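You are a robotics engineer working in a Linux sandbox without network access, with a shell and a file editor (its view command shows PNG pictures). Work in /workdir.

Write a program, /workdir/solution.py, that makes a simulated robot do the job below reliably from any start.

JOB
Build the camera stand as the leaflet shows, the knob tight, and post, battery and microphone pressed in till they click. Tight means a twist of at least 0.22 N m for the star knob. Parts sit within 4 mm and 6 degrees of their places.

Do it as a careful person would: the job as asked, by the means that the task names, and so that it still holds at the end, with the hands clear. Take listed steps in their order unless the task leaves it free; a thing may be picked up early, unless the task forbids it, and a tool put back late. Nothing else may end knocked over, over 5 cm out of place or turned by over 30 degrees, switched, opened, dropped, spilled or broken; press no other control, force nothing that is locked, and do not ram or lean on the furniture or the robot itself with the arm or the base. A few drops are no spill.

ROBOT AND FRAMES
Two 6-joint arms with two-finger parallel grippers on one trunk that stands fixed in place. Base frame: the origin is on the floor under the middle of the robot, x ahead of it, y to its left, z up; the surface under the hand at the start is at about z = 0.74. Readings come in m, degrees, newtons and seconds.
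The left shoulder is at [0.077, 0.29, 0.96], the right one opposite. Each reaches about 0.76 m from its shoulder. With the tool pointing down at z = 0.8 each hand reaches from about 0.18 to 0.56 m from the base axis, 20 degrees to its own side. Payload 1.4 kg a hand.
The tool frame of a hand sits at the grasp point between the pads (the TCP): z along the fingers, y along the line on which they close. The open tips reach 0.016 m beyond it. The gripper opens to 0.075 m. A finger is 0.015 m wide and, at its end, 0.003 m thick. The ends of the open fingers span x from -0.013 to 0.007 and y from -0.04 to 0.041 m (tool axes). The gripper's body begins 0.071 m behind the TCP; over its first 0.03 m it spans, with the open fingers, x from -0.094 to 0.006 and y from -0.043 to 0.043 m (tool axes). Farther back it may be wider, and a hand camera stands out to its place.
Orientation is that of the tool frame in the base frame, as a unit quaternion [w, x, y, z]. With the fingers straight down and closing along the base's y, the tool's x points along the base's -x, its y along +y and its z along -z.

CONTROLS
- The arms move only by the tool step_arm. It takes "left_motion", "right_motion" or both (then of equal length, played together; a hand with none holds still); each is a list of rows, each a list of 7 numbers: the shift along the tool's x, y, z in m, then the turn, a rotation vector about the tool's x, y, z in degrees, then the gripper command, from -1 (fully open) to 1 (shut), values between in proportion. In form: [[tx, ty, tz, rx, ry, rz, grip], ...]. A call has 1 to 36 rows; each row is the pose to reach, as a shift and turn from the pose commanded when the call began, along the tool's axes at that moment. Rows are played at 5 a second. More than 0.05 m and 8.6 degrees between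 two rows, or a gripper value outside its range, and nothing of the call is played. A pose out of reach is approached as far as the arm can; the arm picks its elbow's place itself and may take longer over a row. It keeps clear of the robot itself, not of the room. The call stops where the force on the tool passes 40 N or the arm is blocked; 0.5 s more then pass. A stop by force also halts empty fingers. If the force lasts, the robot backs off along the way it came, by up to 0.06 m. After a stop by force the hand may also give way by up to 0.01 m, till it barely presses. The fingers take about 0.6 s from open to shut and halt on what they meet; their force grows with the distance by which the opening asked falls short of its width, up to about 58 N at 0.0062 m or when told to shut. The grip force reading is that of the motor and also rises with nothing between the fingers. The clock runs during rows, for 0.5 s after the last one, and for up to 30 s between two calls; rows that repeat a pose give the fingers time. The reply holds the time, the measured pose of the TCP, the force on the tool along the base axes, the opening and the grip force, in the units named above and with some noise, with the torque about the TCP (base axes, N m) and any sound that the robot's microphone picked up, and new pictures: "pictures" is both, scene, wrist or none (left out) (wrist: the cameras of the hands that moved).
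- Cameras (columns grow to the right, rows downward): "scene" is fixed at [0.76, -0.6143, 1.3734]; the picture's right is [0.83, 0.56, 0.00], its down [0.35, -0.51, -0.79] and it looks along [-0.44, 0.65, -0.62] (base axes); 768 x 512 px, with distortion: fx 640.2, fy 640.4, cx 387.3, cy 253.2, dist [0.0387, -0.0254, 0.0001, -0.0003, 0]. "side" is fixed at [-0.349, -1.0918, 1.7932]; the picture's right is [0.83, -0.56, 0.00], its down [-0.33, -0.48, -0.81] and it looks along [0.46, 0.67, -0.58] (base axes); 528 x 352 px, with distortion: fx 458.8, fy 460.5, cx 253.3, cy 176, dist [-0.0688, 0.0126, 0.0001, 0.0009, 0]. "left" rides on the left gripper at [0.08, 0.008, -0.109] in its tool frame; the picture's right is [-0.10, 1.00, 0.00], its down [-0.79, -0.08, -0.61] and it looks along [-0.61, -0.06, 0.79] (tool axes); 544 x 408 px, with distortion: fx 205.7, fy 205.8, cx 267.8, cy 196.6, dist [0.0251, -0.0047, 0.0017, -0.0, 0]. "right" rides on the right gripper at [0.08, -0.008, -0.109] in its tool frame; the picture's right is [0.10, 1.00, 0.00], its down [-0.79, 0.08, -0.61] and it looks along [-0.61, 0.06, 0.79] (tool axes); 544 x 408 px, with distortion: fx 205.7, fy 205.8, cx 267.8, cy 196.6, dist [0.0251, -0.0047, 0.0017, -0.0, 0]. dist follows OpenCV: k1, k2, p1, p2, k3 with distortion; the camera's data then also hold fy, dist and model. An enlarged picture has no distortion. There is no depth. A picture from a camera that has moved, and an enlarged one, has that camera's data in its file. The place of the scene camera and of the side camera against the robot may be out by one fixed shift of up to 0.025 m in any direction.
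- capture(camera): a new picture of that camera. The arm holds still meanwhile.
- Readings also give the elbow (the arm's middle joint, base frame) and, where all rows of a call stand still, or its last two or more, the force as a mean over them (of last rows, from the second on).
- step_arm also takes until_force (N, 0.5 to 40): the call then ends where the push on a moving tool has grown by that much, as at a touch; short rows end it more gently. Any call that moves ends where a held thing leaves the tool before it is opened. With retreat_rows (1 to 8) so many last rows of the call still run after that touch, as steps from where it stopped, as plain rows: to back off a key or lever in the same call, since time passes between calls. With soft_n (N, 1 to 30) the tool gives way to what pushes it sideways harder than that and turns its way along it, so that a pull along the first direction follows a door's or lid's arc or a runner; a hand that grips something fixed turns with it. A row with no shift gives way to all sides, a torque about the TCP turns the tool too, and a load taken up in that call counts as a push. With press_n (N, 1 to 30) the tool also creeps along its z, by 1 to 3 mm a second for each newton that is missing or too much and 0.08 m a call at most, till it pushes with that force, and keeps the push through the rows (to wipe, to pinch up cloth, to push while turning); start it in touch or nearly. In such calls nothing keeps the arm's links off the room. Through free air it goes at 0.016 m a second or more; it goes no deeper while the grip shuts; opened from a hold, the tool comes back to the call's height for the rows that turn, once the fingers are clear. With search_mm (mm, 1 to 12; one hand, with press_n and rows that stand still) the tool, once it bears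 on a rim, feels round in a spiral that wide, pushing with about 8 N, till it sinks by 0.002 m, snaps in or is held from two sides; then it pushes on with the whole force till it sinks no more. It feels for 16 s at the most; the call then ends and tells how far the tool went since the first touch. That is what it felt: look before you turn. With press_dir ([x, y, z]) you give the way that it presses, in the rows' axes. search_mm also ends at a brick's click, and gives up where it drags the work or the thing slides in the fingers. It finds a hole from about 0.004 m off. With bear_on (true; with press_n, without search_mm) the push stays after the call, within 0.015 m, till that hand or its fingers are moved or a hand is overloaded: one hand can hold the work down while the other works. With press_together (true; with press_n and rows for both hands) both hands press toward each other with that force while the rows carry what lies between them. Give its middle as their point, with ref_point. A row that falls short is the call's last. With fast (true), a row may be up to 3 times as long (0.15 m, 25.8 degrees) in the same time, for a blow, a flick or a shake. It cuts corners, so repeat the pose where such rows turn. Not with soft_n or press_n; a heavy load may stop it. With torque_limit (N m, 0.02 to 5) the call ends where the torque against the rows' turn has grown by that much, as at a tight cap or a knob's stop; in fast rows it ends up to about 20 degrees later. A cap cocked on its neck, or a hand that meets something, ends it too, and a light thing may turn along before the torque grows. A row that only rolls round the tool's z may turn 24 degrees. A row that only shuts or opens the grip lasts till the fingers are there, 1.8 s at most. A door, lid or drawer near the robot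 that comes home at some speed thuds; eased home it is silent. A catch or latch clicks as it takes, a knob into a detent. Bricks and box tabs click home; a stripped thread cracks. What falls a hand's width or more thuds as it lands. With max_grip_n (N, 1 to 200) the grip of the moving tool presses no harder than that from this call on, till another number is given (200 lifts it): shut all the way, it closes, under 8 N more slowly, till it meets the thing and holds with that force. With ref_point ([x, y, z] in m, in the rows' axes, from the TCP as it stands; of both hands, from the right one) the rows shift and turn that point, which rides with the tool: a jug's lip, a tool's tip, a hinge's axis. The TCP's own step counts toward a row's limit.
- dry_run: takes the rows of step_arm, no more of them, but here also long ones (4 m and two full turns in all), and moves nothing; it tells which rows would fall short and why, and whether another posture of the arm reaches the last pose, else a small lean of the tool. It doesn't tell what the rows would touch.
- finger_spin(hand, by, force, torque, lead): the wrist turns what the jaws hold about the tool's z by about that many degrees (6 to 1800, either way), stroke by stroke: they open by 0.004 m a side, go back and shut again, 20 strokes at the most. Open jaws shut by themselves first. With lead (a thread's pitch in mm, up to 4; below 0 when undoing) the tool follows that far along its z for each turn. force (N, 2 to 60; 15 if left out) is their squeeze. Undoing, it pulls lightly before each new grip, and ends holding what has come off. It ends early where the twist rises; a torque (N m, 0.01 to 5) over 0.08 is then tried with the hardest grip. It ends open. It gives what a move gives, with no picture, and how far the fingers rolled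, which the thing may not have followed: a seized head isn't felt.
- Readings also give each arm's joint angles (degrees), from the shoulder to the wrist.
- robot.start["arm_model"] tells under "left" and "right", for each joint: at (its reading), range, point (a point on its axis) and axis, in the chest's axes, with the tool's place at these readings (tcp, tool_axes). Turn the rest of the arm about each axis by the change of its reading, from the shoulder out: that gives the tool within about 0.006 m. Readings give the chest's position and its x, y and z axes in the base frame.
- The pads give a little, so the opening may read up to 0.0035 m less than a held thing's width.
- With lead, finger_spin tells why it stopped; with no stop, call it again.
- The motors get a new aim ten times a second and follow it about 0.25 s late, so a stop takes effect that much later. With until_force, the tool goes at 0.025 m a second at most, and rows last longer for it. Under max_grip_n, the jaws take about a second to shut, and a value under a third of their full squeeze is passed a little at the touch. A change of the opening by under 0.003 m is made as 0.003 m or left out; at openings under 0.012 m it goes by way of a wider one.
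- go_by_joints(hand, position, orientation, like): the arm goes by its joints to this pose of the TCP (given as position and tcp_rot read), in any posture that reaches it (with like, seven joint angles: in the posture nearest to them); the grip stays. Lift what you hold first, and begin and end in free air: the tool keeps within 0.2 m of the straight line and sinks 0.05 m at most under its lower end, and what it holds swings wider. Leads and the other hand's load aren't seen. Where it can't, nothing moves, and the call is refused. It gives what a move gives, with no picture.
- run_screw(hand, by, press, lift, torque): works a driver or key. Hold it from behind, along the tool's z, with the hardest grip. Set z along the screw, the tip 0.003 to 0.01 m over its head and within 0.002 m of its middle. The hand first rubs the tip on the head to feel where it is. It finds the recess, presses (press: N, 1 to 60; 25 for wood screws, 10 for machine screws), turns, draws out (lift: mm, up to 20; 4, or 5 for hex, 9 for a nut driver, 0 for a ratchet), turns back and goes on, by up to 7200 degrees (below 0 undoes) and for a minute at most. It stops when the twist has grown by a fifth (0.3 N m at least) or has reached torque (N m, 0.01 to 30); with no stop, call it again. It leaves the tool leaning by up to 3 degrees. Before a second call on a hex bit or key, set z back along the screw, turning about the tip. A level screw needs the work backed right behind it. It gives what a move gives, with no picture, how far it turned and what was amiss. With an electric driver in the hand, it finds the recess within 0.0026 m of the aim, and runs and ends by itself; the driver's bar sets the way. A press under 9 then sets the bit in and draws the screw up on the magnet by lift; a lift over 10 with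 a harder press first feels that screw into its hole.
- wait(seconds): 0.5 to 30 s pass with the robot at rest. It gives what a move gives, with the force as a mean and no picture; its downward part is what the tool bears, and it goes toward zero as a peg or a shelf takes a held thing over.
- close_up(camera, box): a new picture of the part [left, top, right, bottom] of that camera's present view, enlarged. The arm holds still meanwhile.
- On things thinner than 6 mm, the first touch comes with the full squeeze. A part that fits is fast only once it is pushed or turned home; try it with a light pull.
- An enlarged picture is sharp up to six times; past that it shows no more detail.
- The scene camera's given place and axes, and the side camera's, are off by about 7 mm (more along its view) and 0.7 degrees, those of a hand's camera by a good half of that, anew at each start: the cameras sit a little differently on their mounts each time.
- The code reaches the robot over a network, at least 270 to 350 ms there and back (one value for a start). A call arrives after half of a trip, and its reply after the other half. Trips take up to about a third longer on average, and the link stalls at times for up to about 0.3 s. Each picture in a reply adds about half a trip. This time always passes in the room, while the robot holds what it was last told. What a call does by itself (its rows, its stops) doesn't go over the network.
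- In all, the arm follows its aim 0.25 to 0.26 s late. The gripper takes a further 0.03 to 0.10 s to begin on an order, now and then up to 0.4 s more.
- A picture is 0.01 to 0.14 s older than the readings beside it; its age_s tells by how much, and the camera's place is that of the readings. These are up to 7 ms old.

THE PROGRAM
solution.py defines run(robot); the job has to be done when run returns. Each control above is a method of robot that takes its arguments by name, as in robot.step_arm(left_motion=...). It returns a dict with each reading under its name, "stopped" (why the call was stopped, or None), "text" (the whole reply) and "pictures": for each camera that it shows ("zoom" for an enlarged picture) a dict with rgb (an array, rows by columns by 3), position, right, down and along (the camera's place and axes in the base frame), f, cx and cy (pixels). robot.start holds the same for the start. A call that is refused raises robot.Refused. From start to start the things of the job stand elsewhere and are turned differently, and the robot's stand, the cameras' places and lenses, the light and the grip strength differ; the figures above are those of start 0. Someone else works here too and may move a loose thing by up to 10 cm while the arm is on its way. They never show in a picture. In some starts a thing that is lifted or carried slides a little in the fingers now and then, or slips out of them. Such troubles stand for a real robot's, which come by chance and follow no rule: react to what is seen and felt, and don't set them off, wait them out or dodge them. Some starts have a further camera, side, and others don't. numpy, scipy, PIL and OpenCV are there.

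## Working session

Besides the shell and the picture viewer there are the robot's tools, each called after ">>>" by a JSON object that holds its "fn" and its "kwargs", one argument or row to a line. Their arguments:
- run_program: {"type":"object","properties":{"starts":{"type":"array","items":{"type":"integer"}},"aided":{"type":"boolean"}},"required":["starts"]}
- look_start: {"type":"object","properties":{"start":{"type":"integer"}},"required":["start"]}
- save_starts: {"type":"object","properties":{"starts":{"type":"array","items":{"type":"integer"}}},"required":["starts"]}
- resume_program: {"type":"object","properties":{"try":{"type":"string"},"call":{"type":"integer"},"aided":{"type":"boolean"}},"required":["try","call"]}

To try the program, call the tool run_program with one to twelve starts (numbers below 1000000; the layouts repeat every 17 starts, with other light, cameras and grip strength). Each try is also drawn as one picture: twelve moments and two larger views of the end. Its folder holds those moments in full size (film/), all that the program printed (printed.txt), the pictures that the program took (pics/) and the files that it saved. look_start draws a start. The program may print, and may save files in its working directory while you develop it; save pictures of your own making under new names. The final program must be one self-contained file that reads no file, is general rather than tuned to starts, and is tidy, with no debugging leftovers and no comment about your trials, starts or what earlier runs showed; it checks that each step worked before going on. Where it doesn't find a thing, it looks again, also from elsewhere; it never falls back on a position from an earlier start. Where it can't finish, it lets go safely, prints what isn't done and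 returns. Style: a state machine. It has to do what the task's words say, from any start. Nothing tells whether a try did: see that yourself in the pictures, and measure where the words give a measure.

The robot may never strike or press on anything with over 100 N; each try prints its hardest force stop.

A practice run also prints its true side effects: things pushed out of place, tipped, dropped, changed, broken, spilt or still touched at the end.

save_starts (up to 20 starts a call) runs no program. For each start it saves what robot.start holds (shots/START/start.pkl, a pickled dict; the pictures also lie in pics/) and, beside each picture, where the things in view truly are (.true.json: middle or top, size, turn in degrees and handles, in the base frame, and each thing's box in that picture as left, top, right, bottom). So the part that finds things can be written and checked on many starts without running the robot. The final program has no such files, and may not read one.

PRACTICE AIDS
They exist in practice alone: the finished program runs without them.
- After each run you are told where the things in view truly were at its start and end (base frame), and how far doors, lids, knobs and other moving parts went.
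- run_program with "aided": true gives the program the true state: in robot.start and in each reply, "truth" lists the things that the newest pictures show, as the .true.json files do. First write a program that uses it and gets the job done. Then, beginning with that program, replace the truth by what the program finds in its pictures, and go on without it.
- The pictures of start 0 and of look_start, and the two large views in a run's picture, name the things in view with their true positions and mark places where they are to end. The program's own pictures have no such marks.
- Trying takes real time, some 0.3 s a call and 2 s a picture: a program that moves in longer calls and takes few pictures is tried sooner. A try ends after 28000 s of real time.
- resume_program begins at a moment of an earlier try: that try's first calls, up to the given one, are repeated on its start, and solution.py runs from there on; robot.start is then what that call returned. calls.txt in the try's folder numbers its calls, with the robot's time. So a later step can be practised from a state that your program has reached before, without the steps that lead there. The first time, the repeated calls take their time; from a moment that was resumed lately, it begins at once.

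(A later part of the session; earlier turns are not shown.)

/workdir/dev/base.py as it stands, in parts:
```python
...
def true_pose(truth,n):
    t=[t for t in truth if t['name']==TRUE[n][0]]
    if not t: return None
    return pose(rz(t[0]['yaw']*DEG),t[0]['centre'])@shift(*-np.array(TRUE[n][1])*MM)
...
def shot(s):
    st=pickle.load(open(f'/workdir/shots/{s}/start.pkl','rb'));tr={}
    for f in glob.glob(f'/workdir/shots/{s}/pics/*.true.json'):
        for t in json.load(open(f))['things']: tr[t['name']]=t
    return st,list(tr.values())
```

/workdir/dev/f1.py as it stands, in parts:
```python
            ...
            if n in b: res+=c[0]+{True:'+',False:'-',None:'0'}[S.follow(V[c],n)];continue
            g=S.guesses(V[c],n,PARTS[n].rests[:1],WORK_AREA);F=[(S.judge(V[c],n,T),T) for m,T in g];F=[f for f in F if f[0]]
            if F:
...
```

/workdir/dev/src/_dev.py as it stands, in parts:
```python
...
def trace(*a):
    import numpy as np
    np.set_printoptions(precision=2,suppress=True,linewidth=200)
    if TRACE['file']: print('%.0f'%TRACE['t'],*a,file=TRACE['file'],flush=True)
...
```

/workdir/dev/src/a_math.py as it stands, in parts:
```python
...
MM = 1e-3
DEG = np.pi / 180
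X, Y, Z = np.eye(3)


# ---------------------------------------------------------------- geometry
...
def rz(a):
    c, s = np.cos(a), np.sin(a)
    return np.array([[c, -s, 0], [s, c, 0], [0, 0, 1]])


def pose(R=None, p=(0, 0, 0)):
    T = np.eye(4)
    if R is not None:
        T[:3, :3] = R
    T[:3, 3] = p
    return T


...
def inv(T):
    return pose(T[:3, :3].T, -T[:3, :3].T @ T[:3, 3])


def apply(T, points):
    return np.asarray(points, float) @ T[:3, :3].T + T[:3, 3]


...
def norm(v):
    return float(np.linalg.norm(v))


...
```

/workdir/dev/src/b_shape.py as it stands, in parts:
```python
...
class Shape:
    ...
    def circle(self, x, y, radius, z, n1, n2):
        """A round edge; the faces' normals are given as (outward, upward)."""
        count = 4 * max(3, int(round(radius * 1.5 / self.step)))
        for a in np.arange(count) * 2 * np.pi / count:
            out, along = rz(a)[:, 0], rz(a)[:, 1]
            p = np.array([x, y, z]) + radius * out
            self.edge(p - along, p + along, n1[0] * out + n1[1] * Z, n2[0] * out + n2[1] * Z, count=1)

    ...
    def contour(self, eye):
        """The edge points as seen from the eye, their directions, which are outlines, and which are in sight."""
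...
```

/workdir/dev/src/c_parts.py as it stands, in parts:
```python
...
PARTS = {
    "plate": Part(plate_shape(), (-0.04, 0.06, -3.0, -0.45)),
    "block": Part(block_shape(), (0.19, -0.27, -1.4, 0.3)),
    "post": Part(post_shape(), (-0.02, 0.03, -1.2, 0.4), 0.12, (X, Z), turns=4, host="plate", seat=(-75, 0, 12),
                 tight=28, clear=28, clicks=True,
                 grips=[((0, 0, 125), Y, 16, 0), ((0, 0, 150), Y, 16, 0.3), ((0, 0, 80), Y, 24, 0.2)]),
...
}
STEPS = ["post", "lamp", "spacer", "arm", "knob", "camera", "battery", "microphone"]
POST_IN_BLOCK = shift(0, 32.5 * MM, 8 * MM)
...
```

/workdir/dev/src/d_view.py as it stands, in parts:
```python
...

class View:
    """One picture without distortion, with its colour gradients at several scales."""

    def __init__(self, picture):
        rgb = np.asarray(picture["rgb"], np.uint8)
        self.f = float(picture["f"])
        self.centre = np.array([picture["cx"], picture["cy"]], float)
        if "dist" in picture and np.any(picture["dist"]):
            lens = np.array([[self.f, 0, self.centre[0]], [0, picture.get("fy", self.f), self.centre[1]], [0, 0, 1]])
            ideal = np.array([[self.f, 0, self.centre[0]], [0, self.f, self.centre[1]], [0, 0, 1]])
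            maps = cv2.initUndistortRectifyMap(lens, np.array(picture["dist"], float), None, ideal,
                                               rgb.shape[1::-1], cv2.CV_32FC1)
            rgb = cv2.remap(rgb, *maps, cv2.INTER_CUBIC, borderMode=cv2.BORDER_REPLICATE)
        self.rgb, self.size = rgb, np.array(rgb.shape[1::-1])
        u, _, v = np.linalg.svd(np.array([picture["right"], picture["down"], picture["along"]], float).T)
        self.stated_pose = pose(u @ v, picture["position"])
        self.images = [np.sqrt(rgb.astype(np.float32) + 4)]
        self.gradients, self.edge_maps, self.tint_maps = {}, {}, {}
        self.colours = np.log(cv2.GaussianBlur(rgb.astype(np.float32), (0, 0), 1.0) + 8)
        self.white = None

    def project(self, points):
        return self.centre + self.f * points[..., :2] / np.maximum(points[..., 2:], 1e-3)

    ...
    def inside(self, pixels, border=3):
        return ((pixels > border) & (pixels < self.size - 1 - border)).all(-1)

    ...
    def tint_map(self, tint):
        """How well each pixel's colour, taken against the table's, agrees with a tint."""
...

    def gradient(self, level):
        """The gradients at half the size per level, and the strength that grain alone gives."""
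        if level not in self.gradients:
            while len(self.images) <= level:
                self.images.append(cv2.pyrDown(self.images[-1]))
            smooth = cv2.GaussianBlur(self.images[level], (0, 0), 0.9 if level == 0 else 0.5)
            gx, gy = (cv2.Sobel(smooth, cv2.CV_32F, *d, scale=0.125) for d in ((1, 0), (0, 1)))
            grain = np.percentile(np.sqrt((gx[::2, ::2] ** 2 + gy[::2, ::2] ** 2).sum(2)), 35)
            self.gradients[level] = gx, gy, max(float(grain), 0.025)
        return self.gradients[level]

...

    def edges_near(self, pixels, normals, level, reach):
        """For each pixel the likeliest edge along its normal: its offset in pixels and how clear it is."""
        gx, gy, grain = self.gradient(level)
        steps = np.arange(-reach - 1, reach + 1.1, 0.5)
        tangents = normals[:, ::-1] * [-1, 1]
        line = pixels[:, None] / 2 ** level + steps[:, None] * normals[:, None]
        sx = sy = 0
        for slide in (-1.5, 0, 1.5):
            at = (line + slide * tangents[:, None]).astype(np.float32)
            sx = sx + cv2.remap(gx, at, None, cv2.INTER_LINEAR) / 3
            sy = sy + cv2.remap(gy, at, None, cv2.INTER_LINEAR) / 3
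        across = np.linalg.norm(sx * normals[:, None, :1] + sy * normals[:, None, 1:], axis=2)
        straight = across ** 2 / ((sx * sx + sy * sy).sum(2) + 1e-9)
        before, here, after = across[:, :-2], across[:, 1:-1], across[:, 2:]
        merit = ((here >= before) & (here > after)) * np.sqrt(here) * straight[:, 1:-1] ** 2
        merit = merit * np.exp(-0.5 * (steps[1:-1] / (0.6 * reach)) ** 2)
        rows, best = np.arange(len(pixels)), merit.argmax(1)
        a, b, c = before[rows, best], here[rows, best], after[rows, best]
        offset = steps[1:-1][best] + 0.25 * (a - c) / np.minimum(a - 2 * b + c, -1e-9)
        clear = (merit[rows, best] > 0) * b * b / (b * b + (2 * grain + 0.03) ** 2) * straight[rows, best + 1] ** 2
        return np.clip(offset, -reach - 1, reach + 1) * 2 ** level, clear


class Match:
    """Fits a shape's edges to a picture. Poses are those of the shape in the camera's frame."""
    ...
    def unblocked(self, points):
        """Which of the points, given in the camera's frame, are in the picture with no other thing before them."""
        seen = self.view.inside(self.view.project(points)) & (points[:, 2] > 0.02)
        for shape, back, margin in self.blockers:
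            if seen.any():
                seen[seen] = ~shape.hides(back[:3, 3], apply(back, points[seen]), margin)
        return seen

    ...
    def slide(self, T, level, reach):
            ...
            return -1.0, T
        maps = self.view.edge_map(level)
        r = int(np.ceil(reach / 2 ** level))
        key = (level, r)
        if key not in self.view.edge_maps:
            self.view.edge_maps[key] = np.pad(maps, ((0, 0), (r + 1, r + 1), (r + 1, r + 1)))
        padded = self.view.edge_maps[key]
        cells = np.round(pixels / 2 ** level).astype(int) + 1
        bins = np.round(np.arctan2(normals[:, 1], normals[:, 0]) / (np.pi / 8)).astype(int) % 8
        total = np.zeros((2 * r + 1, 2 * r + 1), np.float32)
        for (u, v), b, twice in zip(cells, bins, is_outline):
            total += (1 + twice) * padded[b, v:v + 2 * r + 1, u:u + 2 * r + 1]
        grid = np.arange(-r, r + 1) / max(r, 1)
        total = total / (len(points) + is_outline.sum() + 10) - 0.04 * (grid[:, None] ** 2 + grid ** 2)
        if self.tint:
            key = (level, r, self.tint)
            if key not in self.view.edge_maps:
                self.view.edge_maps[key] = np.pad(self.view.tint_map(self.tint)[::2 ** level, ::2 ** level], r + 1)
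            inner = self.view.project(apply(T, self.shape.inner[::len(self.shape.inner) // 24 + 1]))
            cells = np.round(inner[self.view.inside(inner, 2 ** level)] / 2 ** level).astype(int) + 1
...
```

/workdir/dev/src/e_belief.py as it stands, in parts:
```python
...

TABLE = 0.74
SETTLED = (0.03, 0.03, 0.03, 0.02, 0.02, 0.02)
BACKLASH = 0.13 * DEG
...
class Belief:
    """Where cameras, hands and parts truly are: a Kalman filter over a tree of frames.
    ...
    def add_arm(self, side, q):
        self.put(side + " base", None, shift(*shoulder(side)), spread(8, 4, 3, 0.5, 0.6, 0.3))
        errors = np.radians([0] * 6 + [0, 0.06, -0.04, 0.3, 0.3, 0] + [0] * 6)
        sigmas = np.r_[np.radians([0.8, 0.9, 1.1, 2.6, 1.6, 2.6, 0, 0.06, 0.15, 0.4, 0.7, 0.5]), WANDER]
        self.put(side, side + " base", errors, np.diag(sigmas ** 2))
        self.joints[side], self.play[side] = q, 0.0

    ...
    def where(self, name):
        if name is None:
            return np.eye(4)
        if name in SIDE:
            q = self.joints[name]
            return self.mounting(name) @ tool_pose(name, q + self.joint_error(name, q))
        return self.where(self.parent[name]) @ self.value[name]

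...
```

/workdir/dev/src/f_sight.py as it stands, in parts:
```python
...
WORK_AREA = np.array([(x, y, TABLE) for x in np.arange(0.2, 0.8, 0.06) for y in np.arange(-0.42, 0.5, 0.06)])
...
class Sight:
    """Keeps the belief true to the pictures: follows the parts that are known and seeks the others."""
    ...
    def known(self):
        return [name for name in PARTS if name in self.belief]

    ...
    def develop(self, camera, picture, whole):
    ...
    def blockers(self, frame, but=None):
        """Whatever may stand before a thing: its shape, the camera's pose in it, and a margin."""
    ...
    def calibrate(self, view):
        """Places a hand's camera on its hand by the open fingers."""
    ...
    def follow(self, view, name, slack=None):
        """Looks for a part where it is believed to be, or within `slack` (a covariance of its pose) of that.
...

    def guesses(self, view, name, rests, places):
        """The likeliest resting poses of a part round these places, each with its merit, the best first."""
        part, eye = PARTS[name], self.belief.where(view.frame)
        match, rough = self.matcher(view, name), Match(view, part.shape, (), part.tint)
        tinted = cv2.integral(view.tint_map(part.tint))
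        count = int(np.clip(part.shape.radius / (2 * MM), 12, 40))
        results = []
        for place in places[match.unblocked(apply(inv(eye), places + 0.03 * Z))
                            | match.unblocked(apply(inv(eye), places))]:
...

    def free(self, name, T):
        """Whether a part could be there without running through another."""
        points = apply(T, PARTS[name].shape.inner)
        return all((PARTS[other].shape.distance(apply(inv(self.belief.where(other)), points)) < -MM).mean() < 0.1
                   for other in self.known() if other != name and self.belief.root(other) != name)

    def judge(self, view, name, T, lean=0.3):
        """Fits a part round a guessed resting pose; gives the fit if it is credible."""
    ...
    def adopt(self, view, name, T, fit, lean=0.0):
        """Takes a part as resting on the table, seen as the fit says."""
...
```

View /workdir/view/leaf.png

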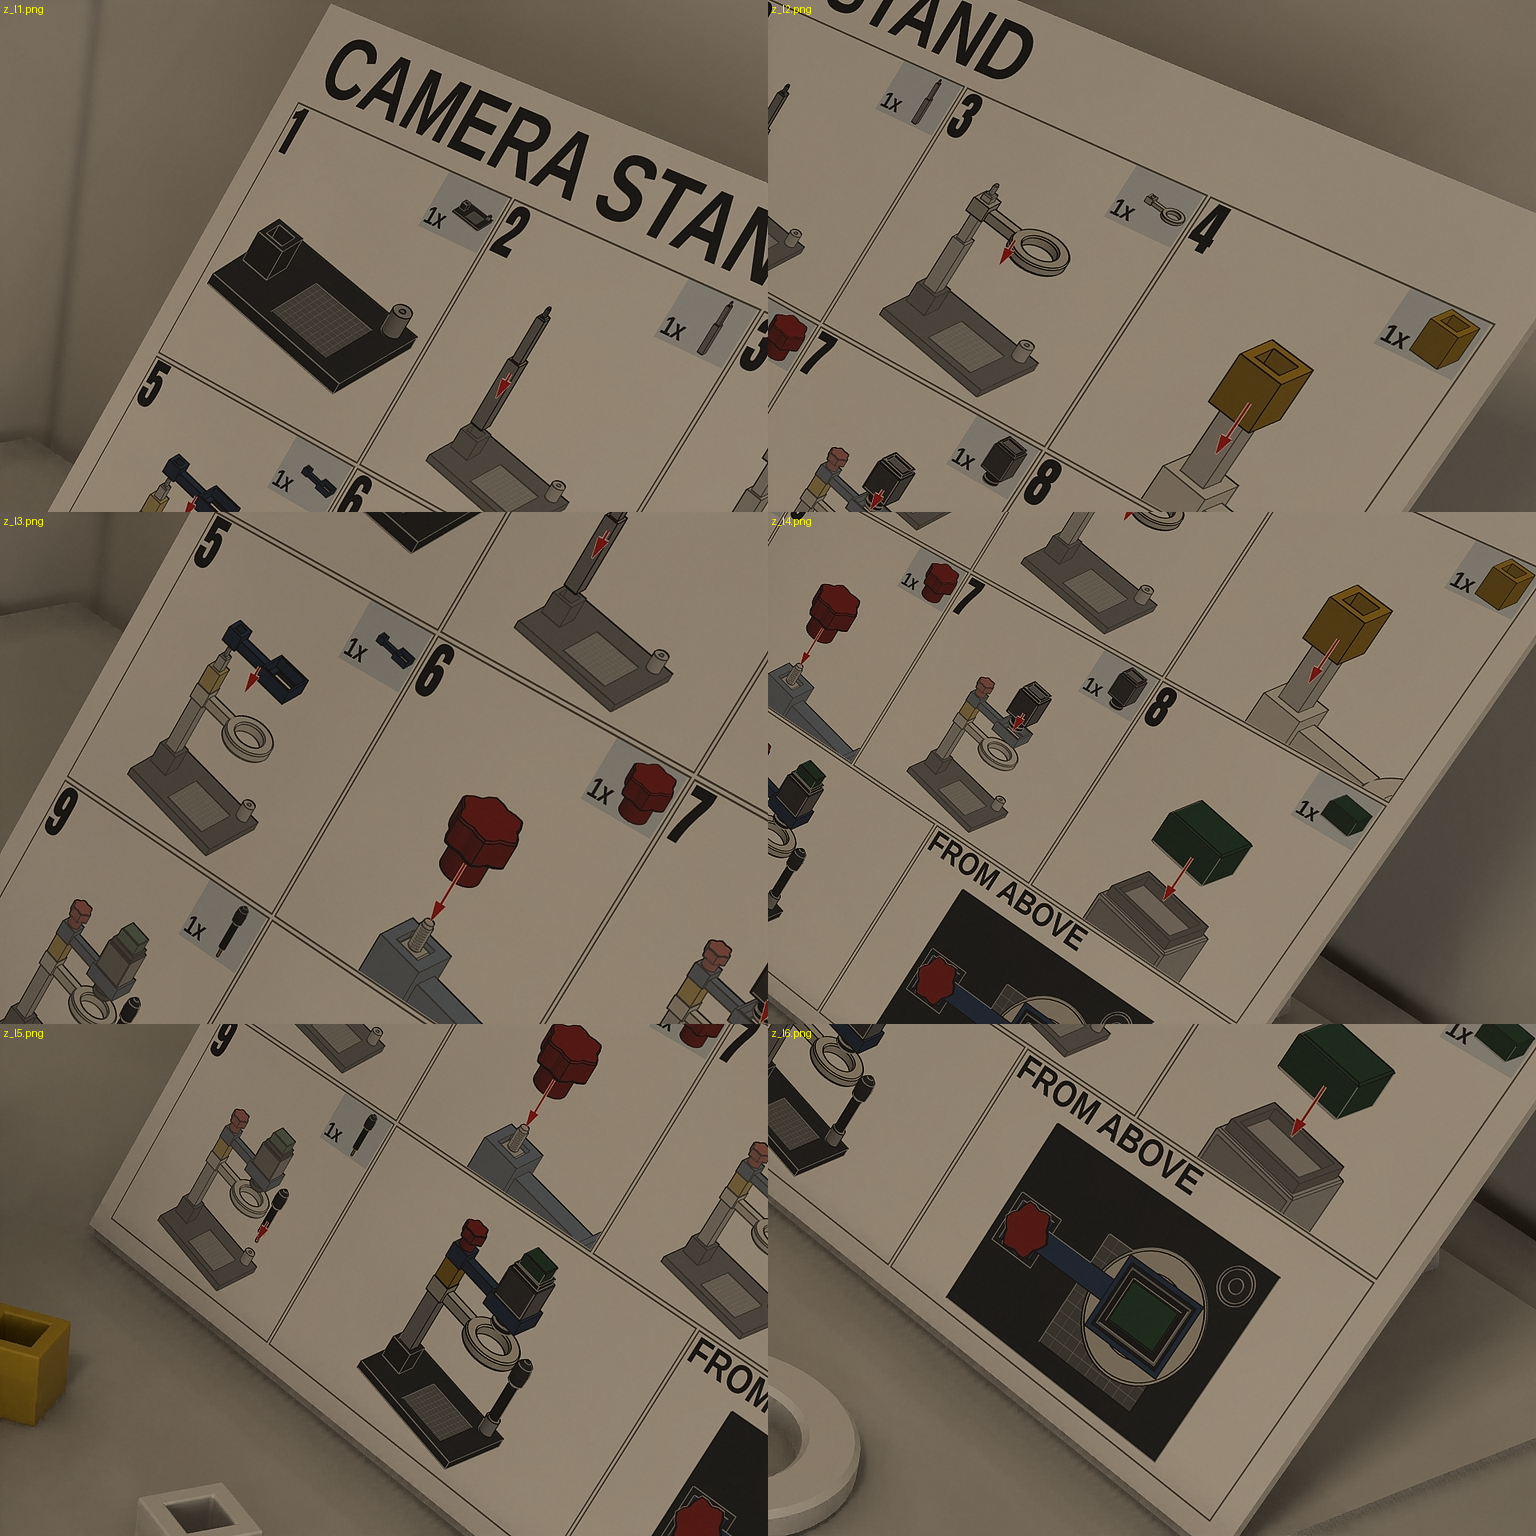

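View /workdir/view/parts.png

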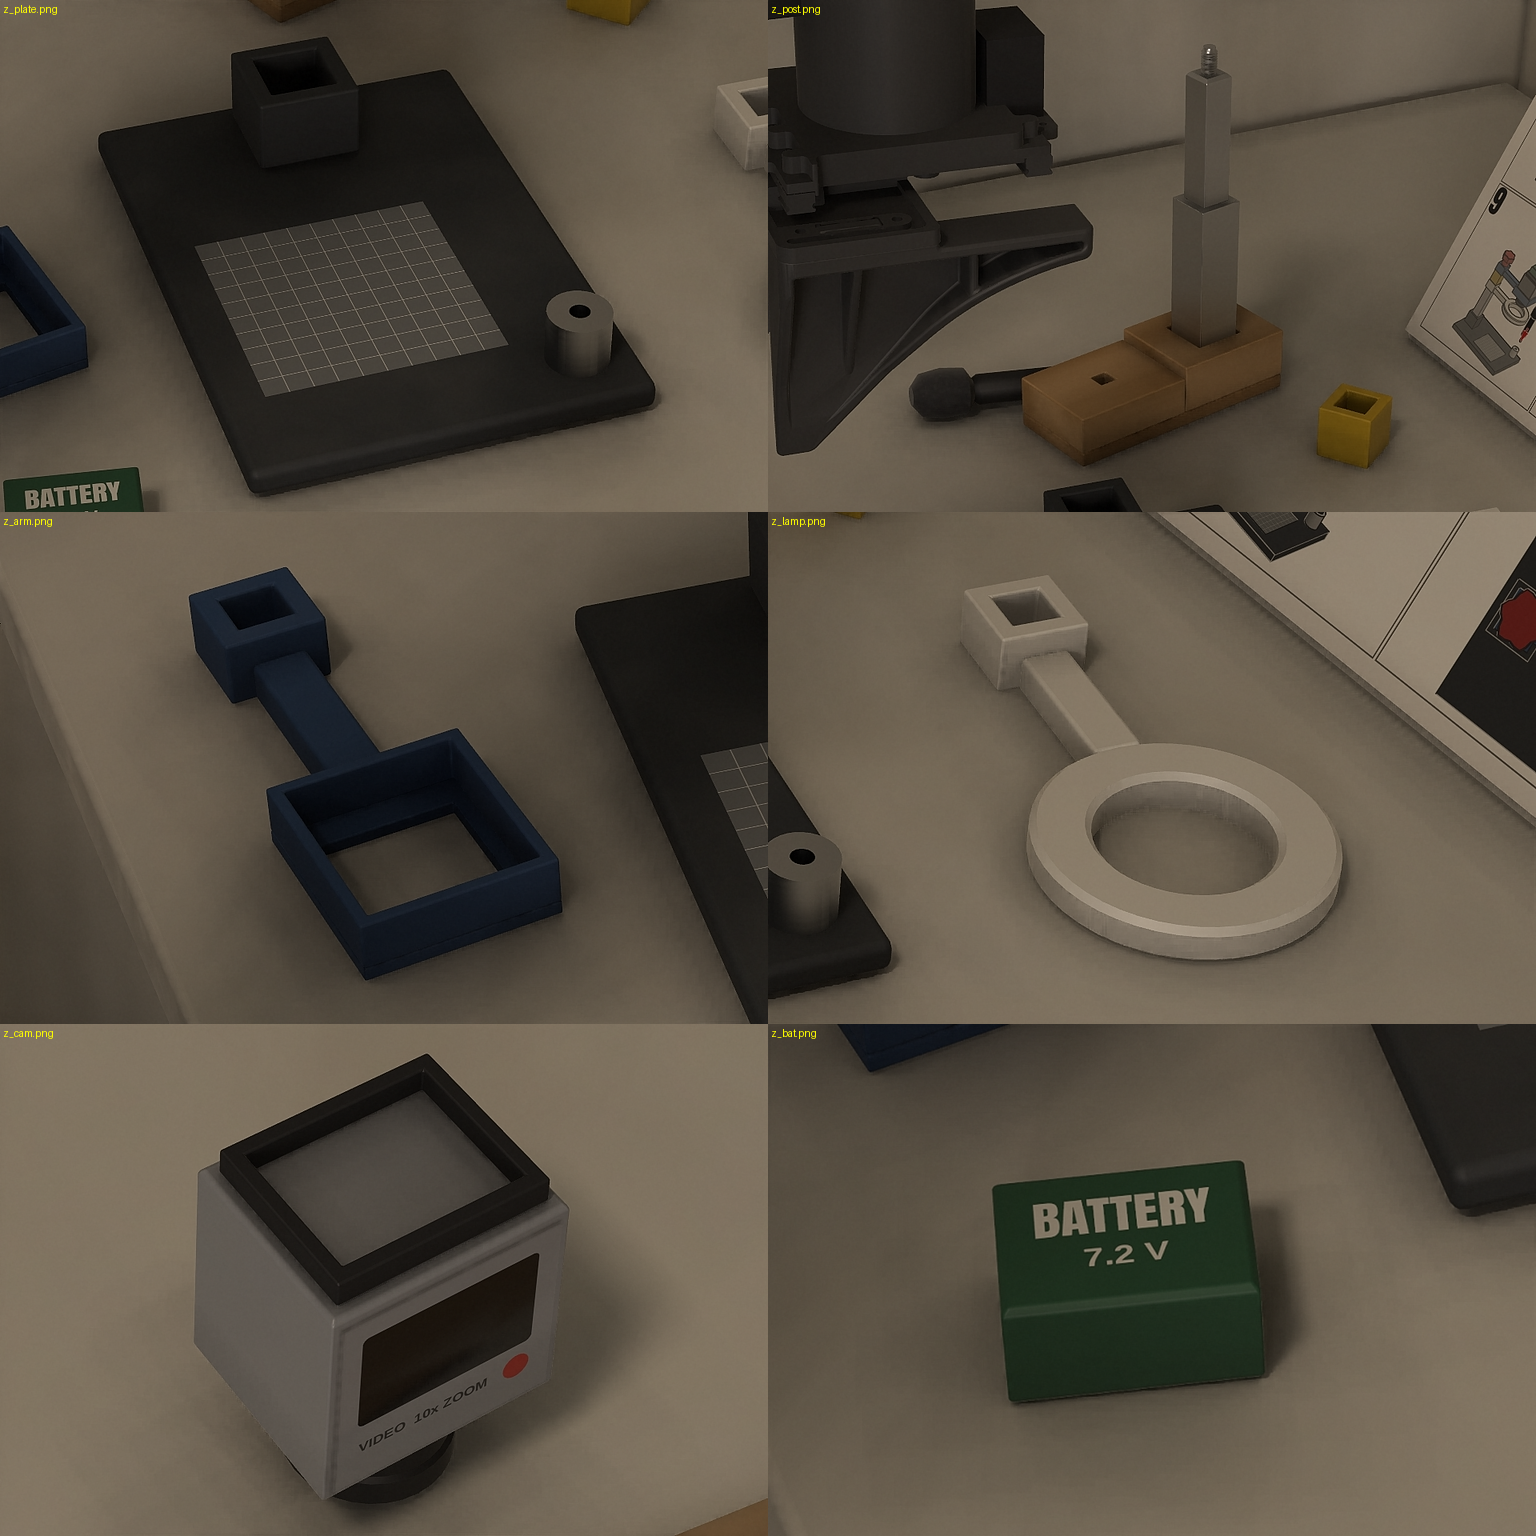

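```bash
cd /workdir/dev && python3 - <<'E'
import re
s=open('src/d_view.py').read()
old=s[s.index('    def gradient(self, level):'):s.index('    def edges_near(')]
new='''    def image(self, level):
        """The picture at half the size per level."""
        while len(self.images) <= level:
            self.images.append(cv2.pyrDown(self.images[-1]))
        return self.images[level]

    def gradient(self, level):
        if level not in self.gradients:
            self.gradients[level] = gradients_of(self.image(level), 0.9 if level == 0 else 0.5)
        return self.gradients[level]

    def edge_map(self, level):
        if level not in self.edge_maps:
            self.edge_maps[level] = edges_of(*self.gradient(level))
        return self.edge_maps[level]

'''
s=s.replace(old,new)
s=s.replace('''class View:
''','''def gradients_of(image, blur, valid=None):
    """The colour gradients of an image, and the strength that grain alone gives."""
    smooth = cv2.GaussianBlur(image, (0, 0), blur)
    gx, gy = (cv2.Sobel(smooth, cv2.CV_32F, *d, scale=0.125) for d in ((1, 0), (0, 1)))
    strength = np.sqrt((gx[::2, ::2] ** 2 + gy[::2, ::2] ** 2).sum(2))
    if valid is not None and valid[::2, ::2].any():
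        strength = strength[valid[::2, ::2]]
    return gx, gy, max(float(np.percentile(strength, 35)), 0.025)


def edges_of(gx, gy, grain):
    """For eight directions, how much each pixel looks like an edge across that direction."""
    xx, yy, xy = (np.einsum("ijk,ijk->ij", a, b) for a, b in ((gx, gx), (gy, gy), (gx, gy)))
    energy = xx + yy + np.float32(1e-9)
    strength = energy / (energy + np.float32((3 * grain + 0.06) ** 2))
    maps = []
    for a in np.arange(8, dtype=np.float32) * np.float32(np.pi / 8):
        share = (xx * np.cos(a) ** 2 + yy * np.sin(a) ** 2 + xy * np.sin(2 * a)) / energy
        maps.append(cv2.GaussianBlur(strength * (np.square(share * share) - np.float32(0.2)), (0, 0), 0.7))
    return np.array(maps)


def direction_bins(normals):
    return np.round(np.arctan2(normals[:, 1], normals[:, 0]) / (np.pi / 8)).astype(int) % 8


class View:
''',1)
s=s.replace('''        bins = np.round(np.arctan2(normals[:, 1], normals[:, 0]) / (np.pi / 8)).astype(int) % 8
        total = np.zeros((2 * r + 1, 2 * r + 1), np.float32)
        for (u, v), b, twice in zip(cells, bins, is_outline):''','''        total = np.zeros((2 * r + 1, 2 * r + 1), np.float32)
        for (u, v), b, twice in zip(cells, direction_bins(normals), is_outline):''')
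s=s.replace("padded[b, v:v + 2 * r + 1, u:u + 2 * r + 1]","padded[b, v:v + 2 * r + 1, u:u + 2 * r + 1] * np.float32(1 + twice)").replace("total += (1 + twice) * padded","total += padded")
s+='''

class Overhead:
    """A picture laid flat on level planes over the table, where a resting part looks the same everywhere."""

    CELL, RIM = 3 * MM, 44
    GRID = np.stack(np.meshgrid(np.arange(0.12, 0.84, CELL), np.arange(-0.5, 0.54, CELL), [TABLE]), -1)[:, :, 0]

    def __init__(self, view, eye, blockers):
        self.view, self.eye, self.layers = view, eye, {}
        coarse = apply(inv(eye), self.GRID[::3, ::3] + 0.012 * Z)
        seen = Match(view, None, blockers).unblocked(coarse.reshape(-1, 3)).reshape(coarse.shape[:2])
        self.open = np.kron(seen, np.ones((3, 3), np.float32))[:self.GRID.shape[0], :self.GRID.shape[1]]
        depth = np.median(coarse[seen][:, 2]) if seen.any() else 1.0
        self.level = int(np.clip(np.round(np.log2(0.8 * self.CELL * view.f / depth)), 0, 4))

    def layer(self, height, tint=None):
        """The edge maps on the plane at this height, or the map of a tint."""
        key = round(height / (4 * MM)), tint
        if key not in self.layers:
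            pixels = self.view.project(apply(inv(self.eye), self.GRID + key[0] * 4 * MM * Z))
            valid = self.view.inside(pixels)
            pixels = pixels.clip(-9, 9999).astype(np.float32)
            if tint:
                maps = cv2.remap(self.view.tint_map(tint), pixels, None, cv2.INTER_LINEAR)[None]
            else:
                flat = cv2.remap(self.view.image(self.level), pixels / 2 ** self.level, None, cv2.INTER_LINEAR,
                                 borderMode=cv2.BORDER_REPLICATE)
                maps = edges_of(*gradients_of(flat, 0.5, valid))
            self.layers[key] = np.pad(maps * (valid * self.open), ((0, 0), (self.RIM,) * 2, (self.RIM,) * 2))
        return self.layers[key]

    def merits(self, part, rest):
        """For each cell, how well the part in this resting pose fits there at its best yaw, and that yaw."""
        shape, (rows, columns) = part.shape, self.open.shape
        points, along, _, seen = shape.contour(apply(inv(rest), 2 * Z))
        points, along = apply(rest, points[seen]), along[seen] @ rest[:3, :3].T
        upper = np.flatnonzero(points[:, 2] > 4 * MM)
        upper = upper[np.linspace(0, len(upper) - 1, min(len(upper), 56)).astype(int)]
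        points, normals = points[upper], np.cross(along[upper], Z)
        inner = apply(rest, shape.inner[np.linspace(0, len(shape.inner) - 1, 17).astype(int)])
        tinted, in_sight = self.layer(np.median(inner[:, 2]), part.tint)[0], np.pad(self.open, self.RIM)

        def gather(maps, places):
            total = np.zeros((rows, columns), np.float32)
            for image, (u, v) in zip(maps, np.round(places[:, :2] / self.CELL).astype(int) + self.RIM):
                total += image[v:v + rows, u:u + columns]
            return total / len(places)

        period = 2 * np.pi / (len(part.turns) if abs(rest[2, 2]) > 0.9 else 1)
        best, yaws = np.full((rows, columns), -1, np.float32), np.zeros((rows, columns))
        for yaw in np.linspace(0, period, int(period * max(shape.radius / (7 * MM), 5)), endpoint=False):
            R = rz(yaw).T
            edges = gather([self.layer(z)[b] for z, b in zip(points[:, 2], direction_bins(normals @ R))], points @ R)
            share = np.maximum(gather([in_sight] * len(inner), inner @ R), 0.7)
            merit = (edges + 0.08) * (0.25 + gather([tinted] * len(inner), inner @ R) / share) / share
            yaws[merit > best] = yaw
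            best = np.maximum(best, merit)
        return best, yaws
'''
open('src/d_view.py','w').write(s)
s=open('src/e_belief.py').read().replace('TABLE = 0.74\n','');open('src/e_belief.py','w').write(s)
s=open('src/a_math.py').read().replace('X, Y, Z = np.eye(3)\n','X, Y, Z = np.eye(3)\nTABLE = 0.74\n');open('src/a_math.py','w').write(s)
s=open('src/f_sight.py').read()
old=s[s.index('    def guesses('):s.index('    def free(')]
new='''    def guesses(self, view, name, rests, near=None, within=1.0):
        """The likeliest resting poses of a part in a picture, the best first."""
        part, eye = PARTS[name], self.belief.where(view.frame)
        stamp = tuple(self.known())
        if stamp not in view.overheads:
            view.overheads = {stamp: Overhead(view, eye, self.blockers(view.frame, name))}
        flat, results = view.overheads[stamp], []
        for rest in rests:
            merits, yaws = flat.merits(part, rest)
            if near is not None:
                merits[np.linalg.norm(flat.GRID[..., :2] - near[:2], axis=2) > within] = 0
            for _ in range(4):
                v, u = np.unravel_index(merits.argmax(), merits.shape)
                results.append((merits[v, u], pose(rz(yaws[v, u]), flat.GRID[v, u]) @ rest))
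                cv2.circle(merits, (int(u), int(v)), 7, 0, -1)
        results.sort(key=lambda r: -r[0])
        trace("guesses", view.camera, name, [(round(float(m), 2), (T[:2, 3] * 1e3).round().tolist()) for m, T in results[:4]])  #dev
        return [T for merit, T in results if merit > max(0.6 * results[0][0], 0.12) and self.free(name, T)][:4]

'''
s=s.replace(old,new);open('src/f_sight.py','w').write(s)
s=open('src/d_view.py').read().replace("self.gradients, self.edge_maps, self.tint_maps = {}, {}, {}","self.gradients, self.edge_maps, self.tint_maps, self.overheads = {}, {}, {}, {}");open('src/d_view.py','w').write(s)
s=open('f1.py').read().replace("PARTS[n].rests[:1],WORK_AREA);F=[(S.judge(V[c],n,T),T) for m,T in g]","PARTS[n].rests[:1]);F=[(S.judge(V[c],n,T),T) for T in g]");open('f1.py','w').write(s)
E
export OMP_NUM_THREADS=1 OPENBLAS_NUM_THREADS=1; (python3 f1.py 17,18,19,20 > o1.txt 2>&1 &) ; python3 f1.py 24,36,38,48 > o2.txt 2>&1; sleep 3; cat o1.txt o2.txt
```

```text
17 [True, True] |plat S0.62l+r+ 2.2s 3/0|bloc L0.63r+ 1.3s 4/0|lamp S0.59l+r+ 1.1s 6/1|spac S0.62l+r+ 0.3s 1/1|arm S0.62l+r+ 0.6s 4/1|knob S0.62l+r+ 0.3s 3/1|came S0.55l+r+ 0.8s 5/0|batt S0.79l+r+ 0.3s 3/0|micr S0.56l-r- 0.6s 357/0!!!
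18 [True, True] |plat S0.68l+r+ 2.4s 7/0|bloc S0.61l+r+ 0.8s 6/0|lamp S0.64l+r0 1.0s 5/0|spac S0.55l+r+ 0.3s 7/1|arm S0.65l+r+ 0.7s 7/1|knob S0.60l+r+ 0.2s 5/2|came S0.51l+r+ 0.9s 5/0|batt S0.75l+r+ 0.3s 7/0|micr S0.41l0r0 0.7s 331/0!!!
19 [True, True] |plat S0.74l+r+ 2.5s 2/1|bloc S0.64l+r+ 0.6s 2/1|lamp S0.68l+r+ 1.0s 5/1|spac S0.61l+r+ 0.2s 2/3|arm S0.67l+r+ 0.6s 3/1|knob S0.63l0r0 0.2s 7/4|came S0.57l+r+ 0.6s 5/1|batt S0.80l+r+ 0.2s 3/1|micr S0.49l-r- 0.6s 357/0!!!
20 [True, True] |plat S0.72l+r+ 1.9s 3/0|bloc S0.58l+r0 0.7s 3/0|lamp S0.62l+r+ 1.1s 3/0|spac L0.64r+ 0.4s 5/3|arm S0.72l+r+ 0.5s 3/0|knob S0.68l+r+ 0.1s 3/0|came S0.64l0r+ 0.6s 4/0|batt S0.74l0r+ 0.2s 4/1|micr S0.49l-r- 0.6s 171/0!!!
24 [True, True] |plat S0.67l+r+ 2.4s 1/0|bloc S0.49l+r+ 0.8s 4/0|lamp S0.56l0r+ 1.1s 5/1|spac S0.55l0r+ 0.3s 5/2|arm L0.50r+ 1.8s 4/1|knob S0.63l+r0 0.2s 4/1|came S0.62l+r0 0.6s 2/0|batt S0.80l+r+ 0.3s 1/1|micr R0.46 1.1s 440/0!!!
36 [True, True] |plat S0.64l+r+ 2.0s 3/0|bloc L0.66r+ 1.3s 4/1|lamp S0.56l+r- 1.0s 6/0|spac S0.51l+r+ 0.3s 5/3|arm S0.61l+r+ 0.6s 4/0|knob S0.54l0r0 0.1s 5/4|came S0.56l+r+ 0.6s 5/0|batt S0.73l+r+ 0.3s 3/1|micr S0.45l0r0 0.5s 515/0!!!
38 [True, True] |plat S0.64l+r+ 2.1s 2/0|bloc R0.41 1.8s 5/176!!!|lamp S0.53l+r+ 1.0s 3/2|spac S0.59l+r+ 0.2s 5/0|arm L0.69r+ 1.4s 6/0|knob S0.61l+r0 0.2s 4/2|came S0.65l+r+ 0.5s 3/1|batt S0.79l+r+ 0.3s 2/0|micr S0.47l0r0 0.5s 363/0!!!
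48 [True, True] |plat S0.56l+r+ 2.2s 5/0|bloc L0.56r+ 1.2s 4/178!!!|lamp S0.52l+r+ 0.9s 3/0|spac L0.58r- 0.3s 2/0|arm S0.58l+r+ 0.6s 4/1|knob S0.60l+r+ 0.2s 3/1|came S0.60l+r+ 0.6s 4/0|batt S0.72l0r+ 0.3s 4/0|micr S0.43l0r0 0.4s 397/0!!!
```

```bash
cd /workdir/dev && python3 - <<'E'
s=open('src/d_view.py').read()
s=s.replace('''        tinted, in_sight = self.layer(np.median(inner[:, 2]), part.tint)[0], np.pad(self.open, self.RIM)
''','''        tinted, in_sight = self.layer(np.median(inner[:, 2]), part.tint)[0], np.pad(self.open, self.RIM)
        footprint = apply(rest, shape.corners) * [1, 1, 0]
        ways = np.array([rz(a)[:, 0] for a in np.arange(12) * np.pi / 6])
        around = footprint[(footprint @ ways.T).argmax(0)] + 12 * MM * ways
        bare = self.layer(0, TABLE_TINT)[0] + 0.7 * (1 - in_sight)
''')
s=s.replace('''/ share) / share
''','''/ share) / share
            merit *= np.minimum(gather([bare] * len(around), around @ R) + 0.35, 1)
''')
s=s.replace("CELL, RIM = 3 * MM, 44","CELL, RIM = 3 * MM, 48")
open('src/d_view.py','w').write(s)
s=open('src/c_parts.py').read()
s=s.replace('STEPS = [','TABLE_TINT = (0.0, 0.0, -0.75, 1.5)\nSTEPS = [');open('src/c_parts.py','w').write(s)
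E
cat > f2.py <<'E'
from base import *
class R: pass
TRACE['file']=sys.stdout;TRACE['pics']=True
n=sys.argv[2];ims=[]
for s in map(int,sys.argv[1].split(',')):
    st,tr=shot(s);rb=R();rb.start=st;b=Belief();TRACE['file']=None
    for h in SIDE: b.add_arm(h,np.radians(np.delete(st[h+'_joint angles'],2)))
    S=Sight(rb,b,{h:.075 for h in SIDE});V={c:S.develop(c,p,True) for c,p in st['pictures'].items()}
    for h in SIDE: S.calibrate(V[h])
    for m in ('plate',n):
        if m==n: TRACE['file']=sys.stdout;W=true_pose(tr,n);print(s,'true',None if W is None else (apply(W,PARTS[n].shape.middle)*1e3).round())
        for c in('scene','left','right'):
            if m in b: S.follow(V[c],m);continue
            g=S.guesses(V[c],m,PARTS[m].rests[:1]);F=[(S.judge(V[c],m,T),T) for T in g];F=[f for f in F if f[0]]
            if F and m!=n: f,T=max(F,key=lambda a:a[0].score);S.adopt(V[c],m,T,f)
E
export OMP_NUM_THREADS=1 OPENBLAS_NUM_THREADS=1; python3 f2.py 17,19,20 microphone | cut -c1-150; ls ov
```

```text
17 true [255. 173. 750.]
0 guesses scene microphone [(0.53, [436.0, -189.0]), (0.52, [332.0, -123.0]), (0.52, [332.0, -99.0]), (0.47, [330.0, -105.0])]
0   fit 1 scene microphone OK  s0.48 n120 seen0.69 sur1.3 tint1.00 [ 9.7 -1.5  1.3] [-0.  -0.1  3.1] judge
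0 guesses left microphone [(0.61, [332.0, -81.0]), (0.55, [332.0, -105.0]), (0.52, [327.0, -5.0]), (0.5, [419.0, 28.0])]
0 guesses right microphone [(0.64, [332.0, -87.0]), (0.57, [588.0, 489.0]), (0.54, [332.0, -111.0]), (0.52, [327.0, -5.0])]
0   fit 2 right microphone OK  s0.55 n89 seen0.52 sur1.7 tint0.99 [-14.7   2.1  -6.7] [-0.5  0.5 -3.8] judge
0   fit 2 right microphone BAD s0.38 n120 seen0.69 sur2.2 tint1.00 [ 8.5 -8.8  0.1] [-0.3  0.  10.1] judge
19 true [672. 138. 750.]
0 guesses scene microphone [(0.57, [294.0, 281.0]), (0.53, [335.0, 246.0]), (0.52, [377.0, 253.0]), (0.5, [387.0, 283.0])]
0   fit 3 scene microphone BAD s0.61 n79 seen0.44 sur2.6 tint1.00 [ 0.5 17.4  2.1] [ 0.3  0.3 -2.4] judge
0   fit 3 scene microphone OK  s0.40 n117 seen0.71 sur1.6 tint0.87 [ 3.2 10.8  0.9] [ 0.1  0.1 -1.4] judge
0   fit 3 scene microphone OK  s0.50 n141 seen0.78 sur1.8 tint0.85 [ 4.7 11.4  1.2] [0.2 0.  2. ] judge
0   fit 3 scene microphone OK  s0.47 n84 seen0.47 sur2.3 tint1.00 [ 2.6 15.4  1.8] [0.2 0.2 2. ] judge
0 guesses left microphone [(0.59, [395.0, -53.0]), (0.57, [400.0, 477.0]), (0.51, [395.0, -77.0]), (0.5, [403.0, -1.0])]
0   fit 4 left microphone BAD s0.37 n102 seen0.59 sur1.2 tint0.97 [ 9.8 -1.7 -0.7] [-0.1 -0.3  1.2] judge
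0   fit 4 left microphone BAD s0.24 n126 seen0.70 sur1.3 tint0.83 [1.8 2.3 2.8] [ 0.2  0.1 -6.7] judge
0 guesses right microphone [(0.53, [637.0, 475.0]), (0.49, [619.0, 463.0]), (0.49, [686.0, 508.0]), (0.46, [669.0, 496.0])]
0   fit 5 right microphone OK  s0.47 n101 seen0.80 sur1.4 tint0.95 [6.6 2.8 3.7] [ 0.4 -0.2  5.4] judge
0   fit 5 right microphone OK  s0.60 n60 seen0.50 sur2.8 tint0.97 [-2.3  8.3  3.4] [ 0.4 -0.2 16.5] judge
0   fit 5 right microphone BAD s0.35 n172 seen1.00 sur2.5 tint0.98 [19.7  0.9  9.2] [ 0.7 -0.5 -5.3] judge
0   fit 5 right microphone BAD s0.29 n172 seen1.00 sur2.0 tint0.96 [16.7 -0.3  7.3] [ 0.5 -0.4 -2.2] judge
20 true [304. 176. 750.]
0 guesses scene microphone [(0.6, [489.0, -183.0]), (0.56, [488.0, 265.0]), (0.53, [441.0, 251.0]), (0.53, [420.0, 293.0])]
0   fit 6 scene microphone OK  s0.49 n136 seen0.77 sur2.0 tint0.91 [ 9.7 10.8  1.2] [ 0.2 -0.   0.3] judge
0   fit 6 scene microphone OK  s0.47 n114 seen0.71 sur1.7 tint0.98 [8.9 8.9 0.7] [ 0.2 -0.1 -0.9] judge
0   fit 6 scene microphone BAD s0.67 n54 seen0.32 sur2.6 tint1.00 [ 1.  16.6  2.4] [ 0.4 -0.1  0.2] judge
0 guesses left microphone [(0.64, [590.0, 437.0]), (0.6, [673.0, 435.0]), (0.57, [379.0, 435.0]), (0.52, [293.0, 437.0])]
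0   fit 7 left microphone BAD s0.28 n178 seen1.00 sur2.5 tint0.73 [-21.9   4.8  -3.6] [-0.2  0.6 -3.4] judge
0   fit 7 left microphone BAD s0.28 n131 seen1.00 sur2.5 tint0.65 [-7.7 -1.4 -4.7] [-0.3  0.2 12.4] judge
0   fit 7 left microphone BAD s0.31 n137 seen0.76 sur0.9 tint0.86 [-5.6  3.5  0.5] [0.  0.1 3.8] judge
0   fit 7 left microphone BAD s0.28 n167 seen0.95 sur0.6 tint0.75 [-0.7  3.1  0.4] [ 0.   0.  -2.8] judge
0 guesses right microphone [(0.53, [393.0, -83.0]), (0.51, [310.0, 218.0]), (0.51, [395.0, -81.0]), (0.5, [266.0, 234.0])]
0   fit 8 right microphone OK  s0.70 n149 seen1.00 sur1.7 tint0.79 [-2.3  9.6 -1.4] [-0.1 -0.2  2.1] judge
0   fit 8 right microphone BAD s0.38 n115 seen0.60 sur1.3 tint0.97 [ 9.1  2.3 -0.3] [ 0.2 -0.2 -1.9] judge
0   fit 8 right microphone BAD s0.33 n165 seen0.95 sur0.9 tint0.88 [ 4.1 -2.  -2.3] [-0.2 -0.1  4.3] judge
001.jpg
002.jpg
003.jpg
004.jpg
005.jpg
006.jpg
007.jpg
008.jpg
```

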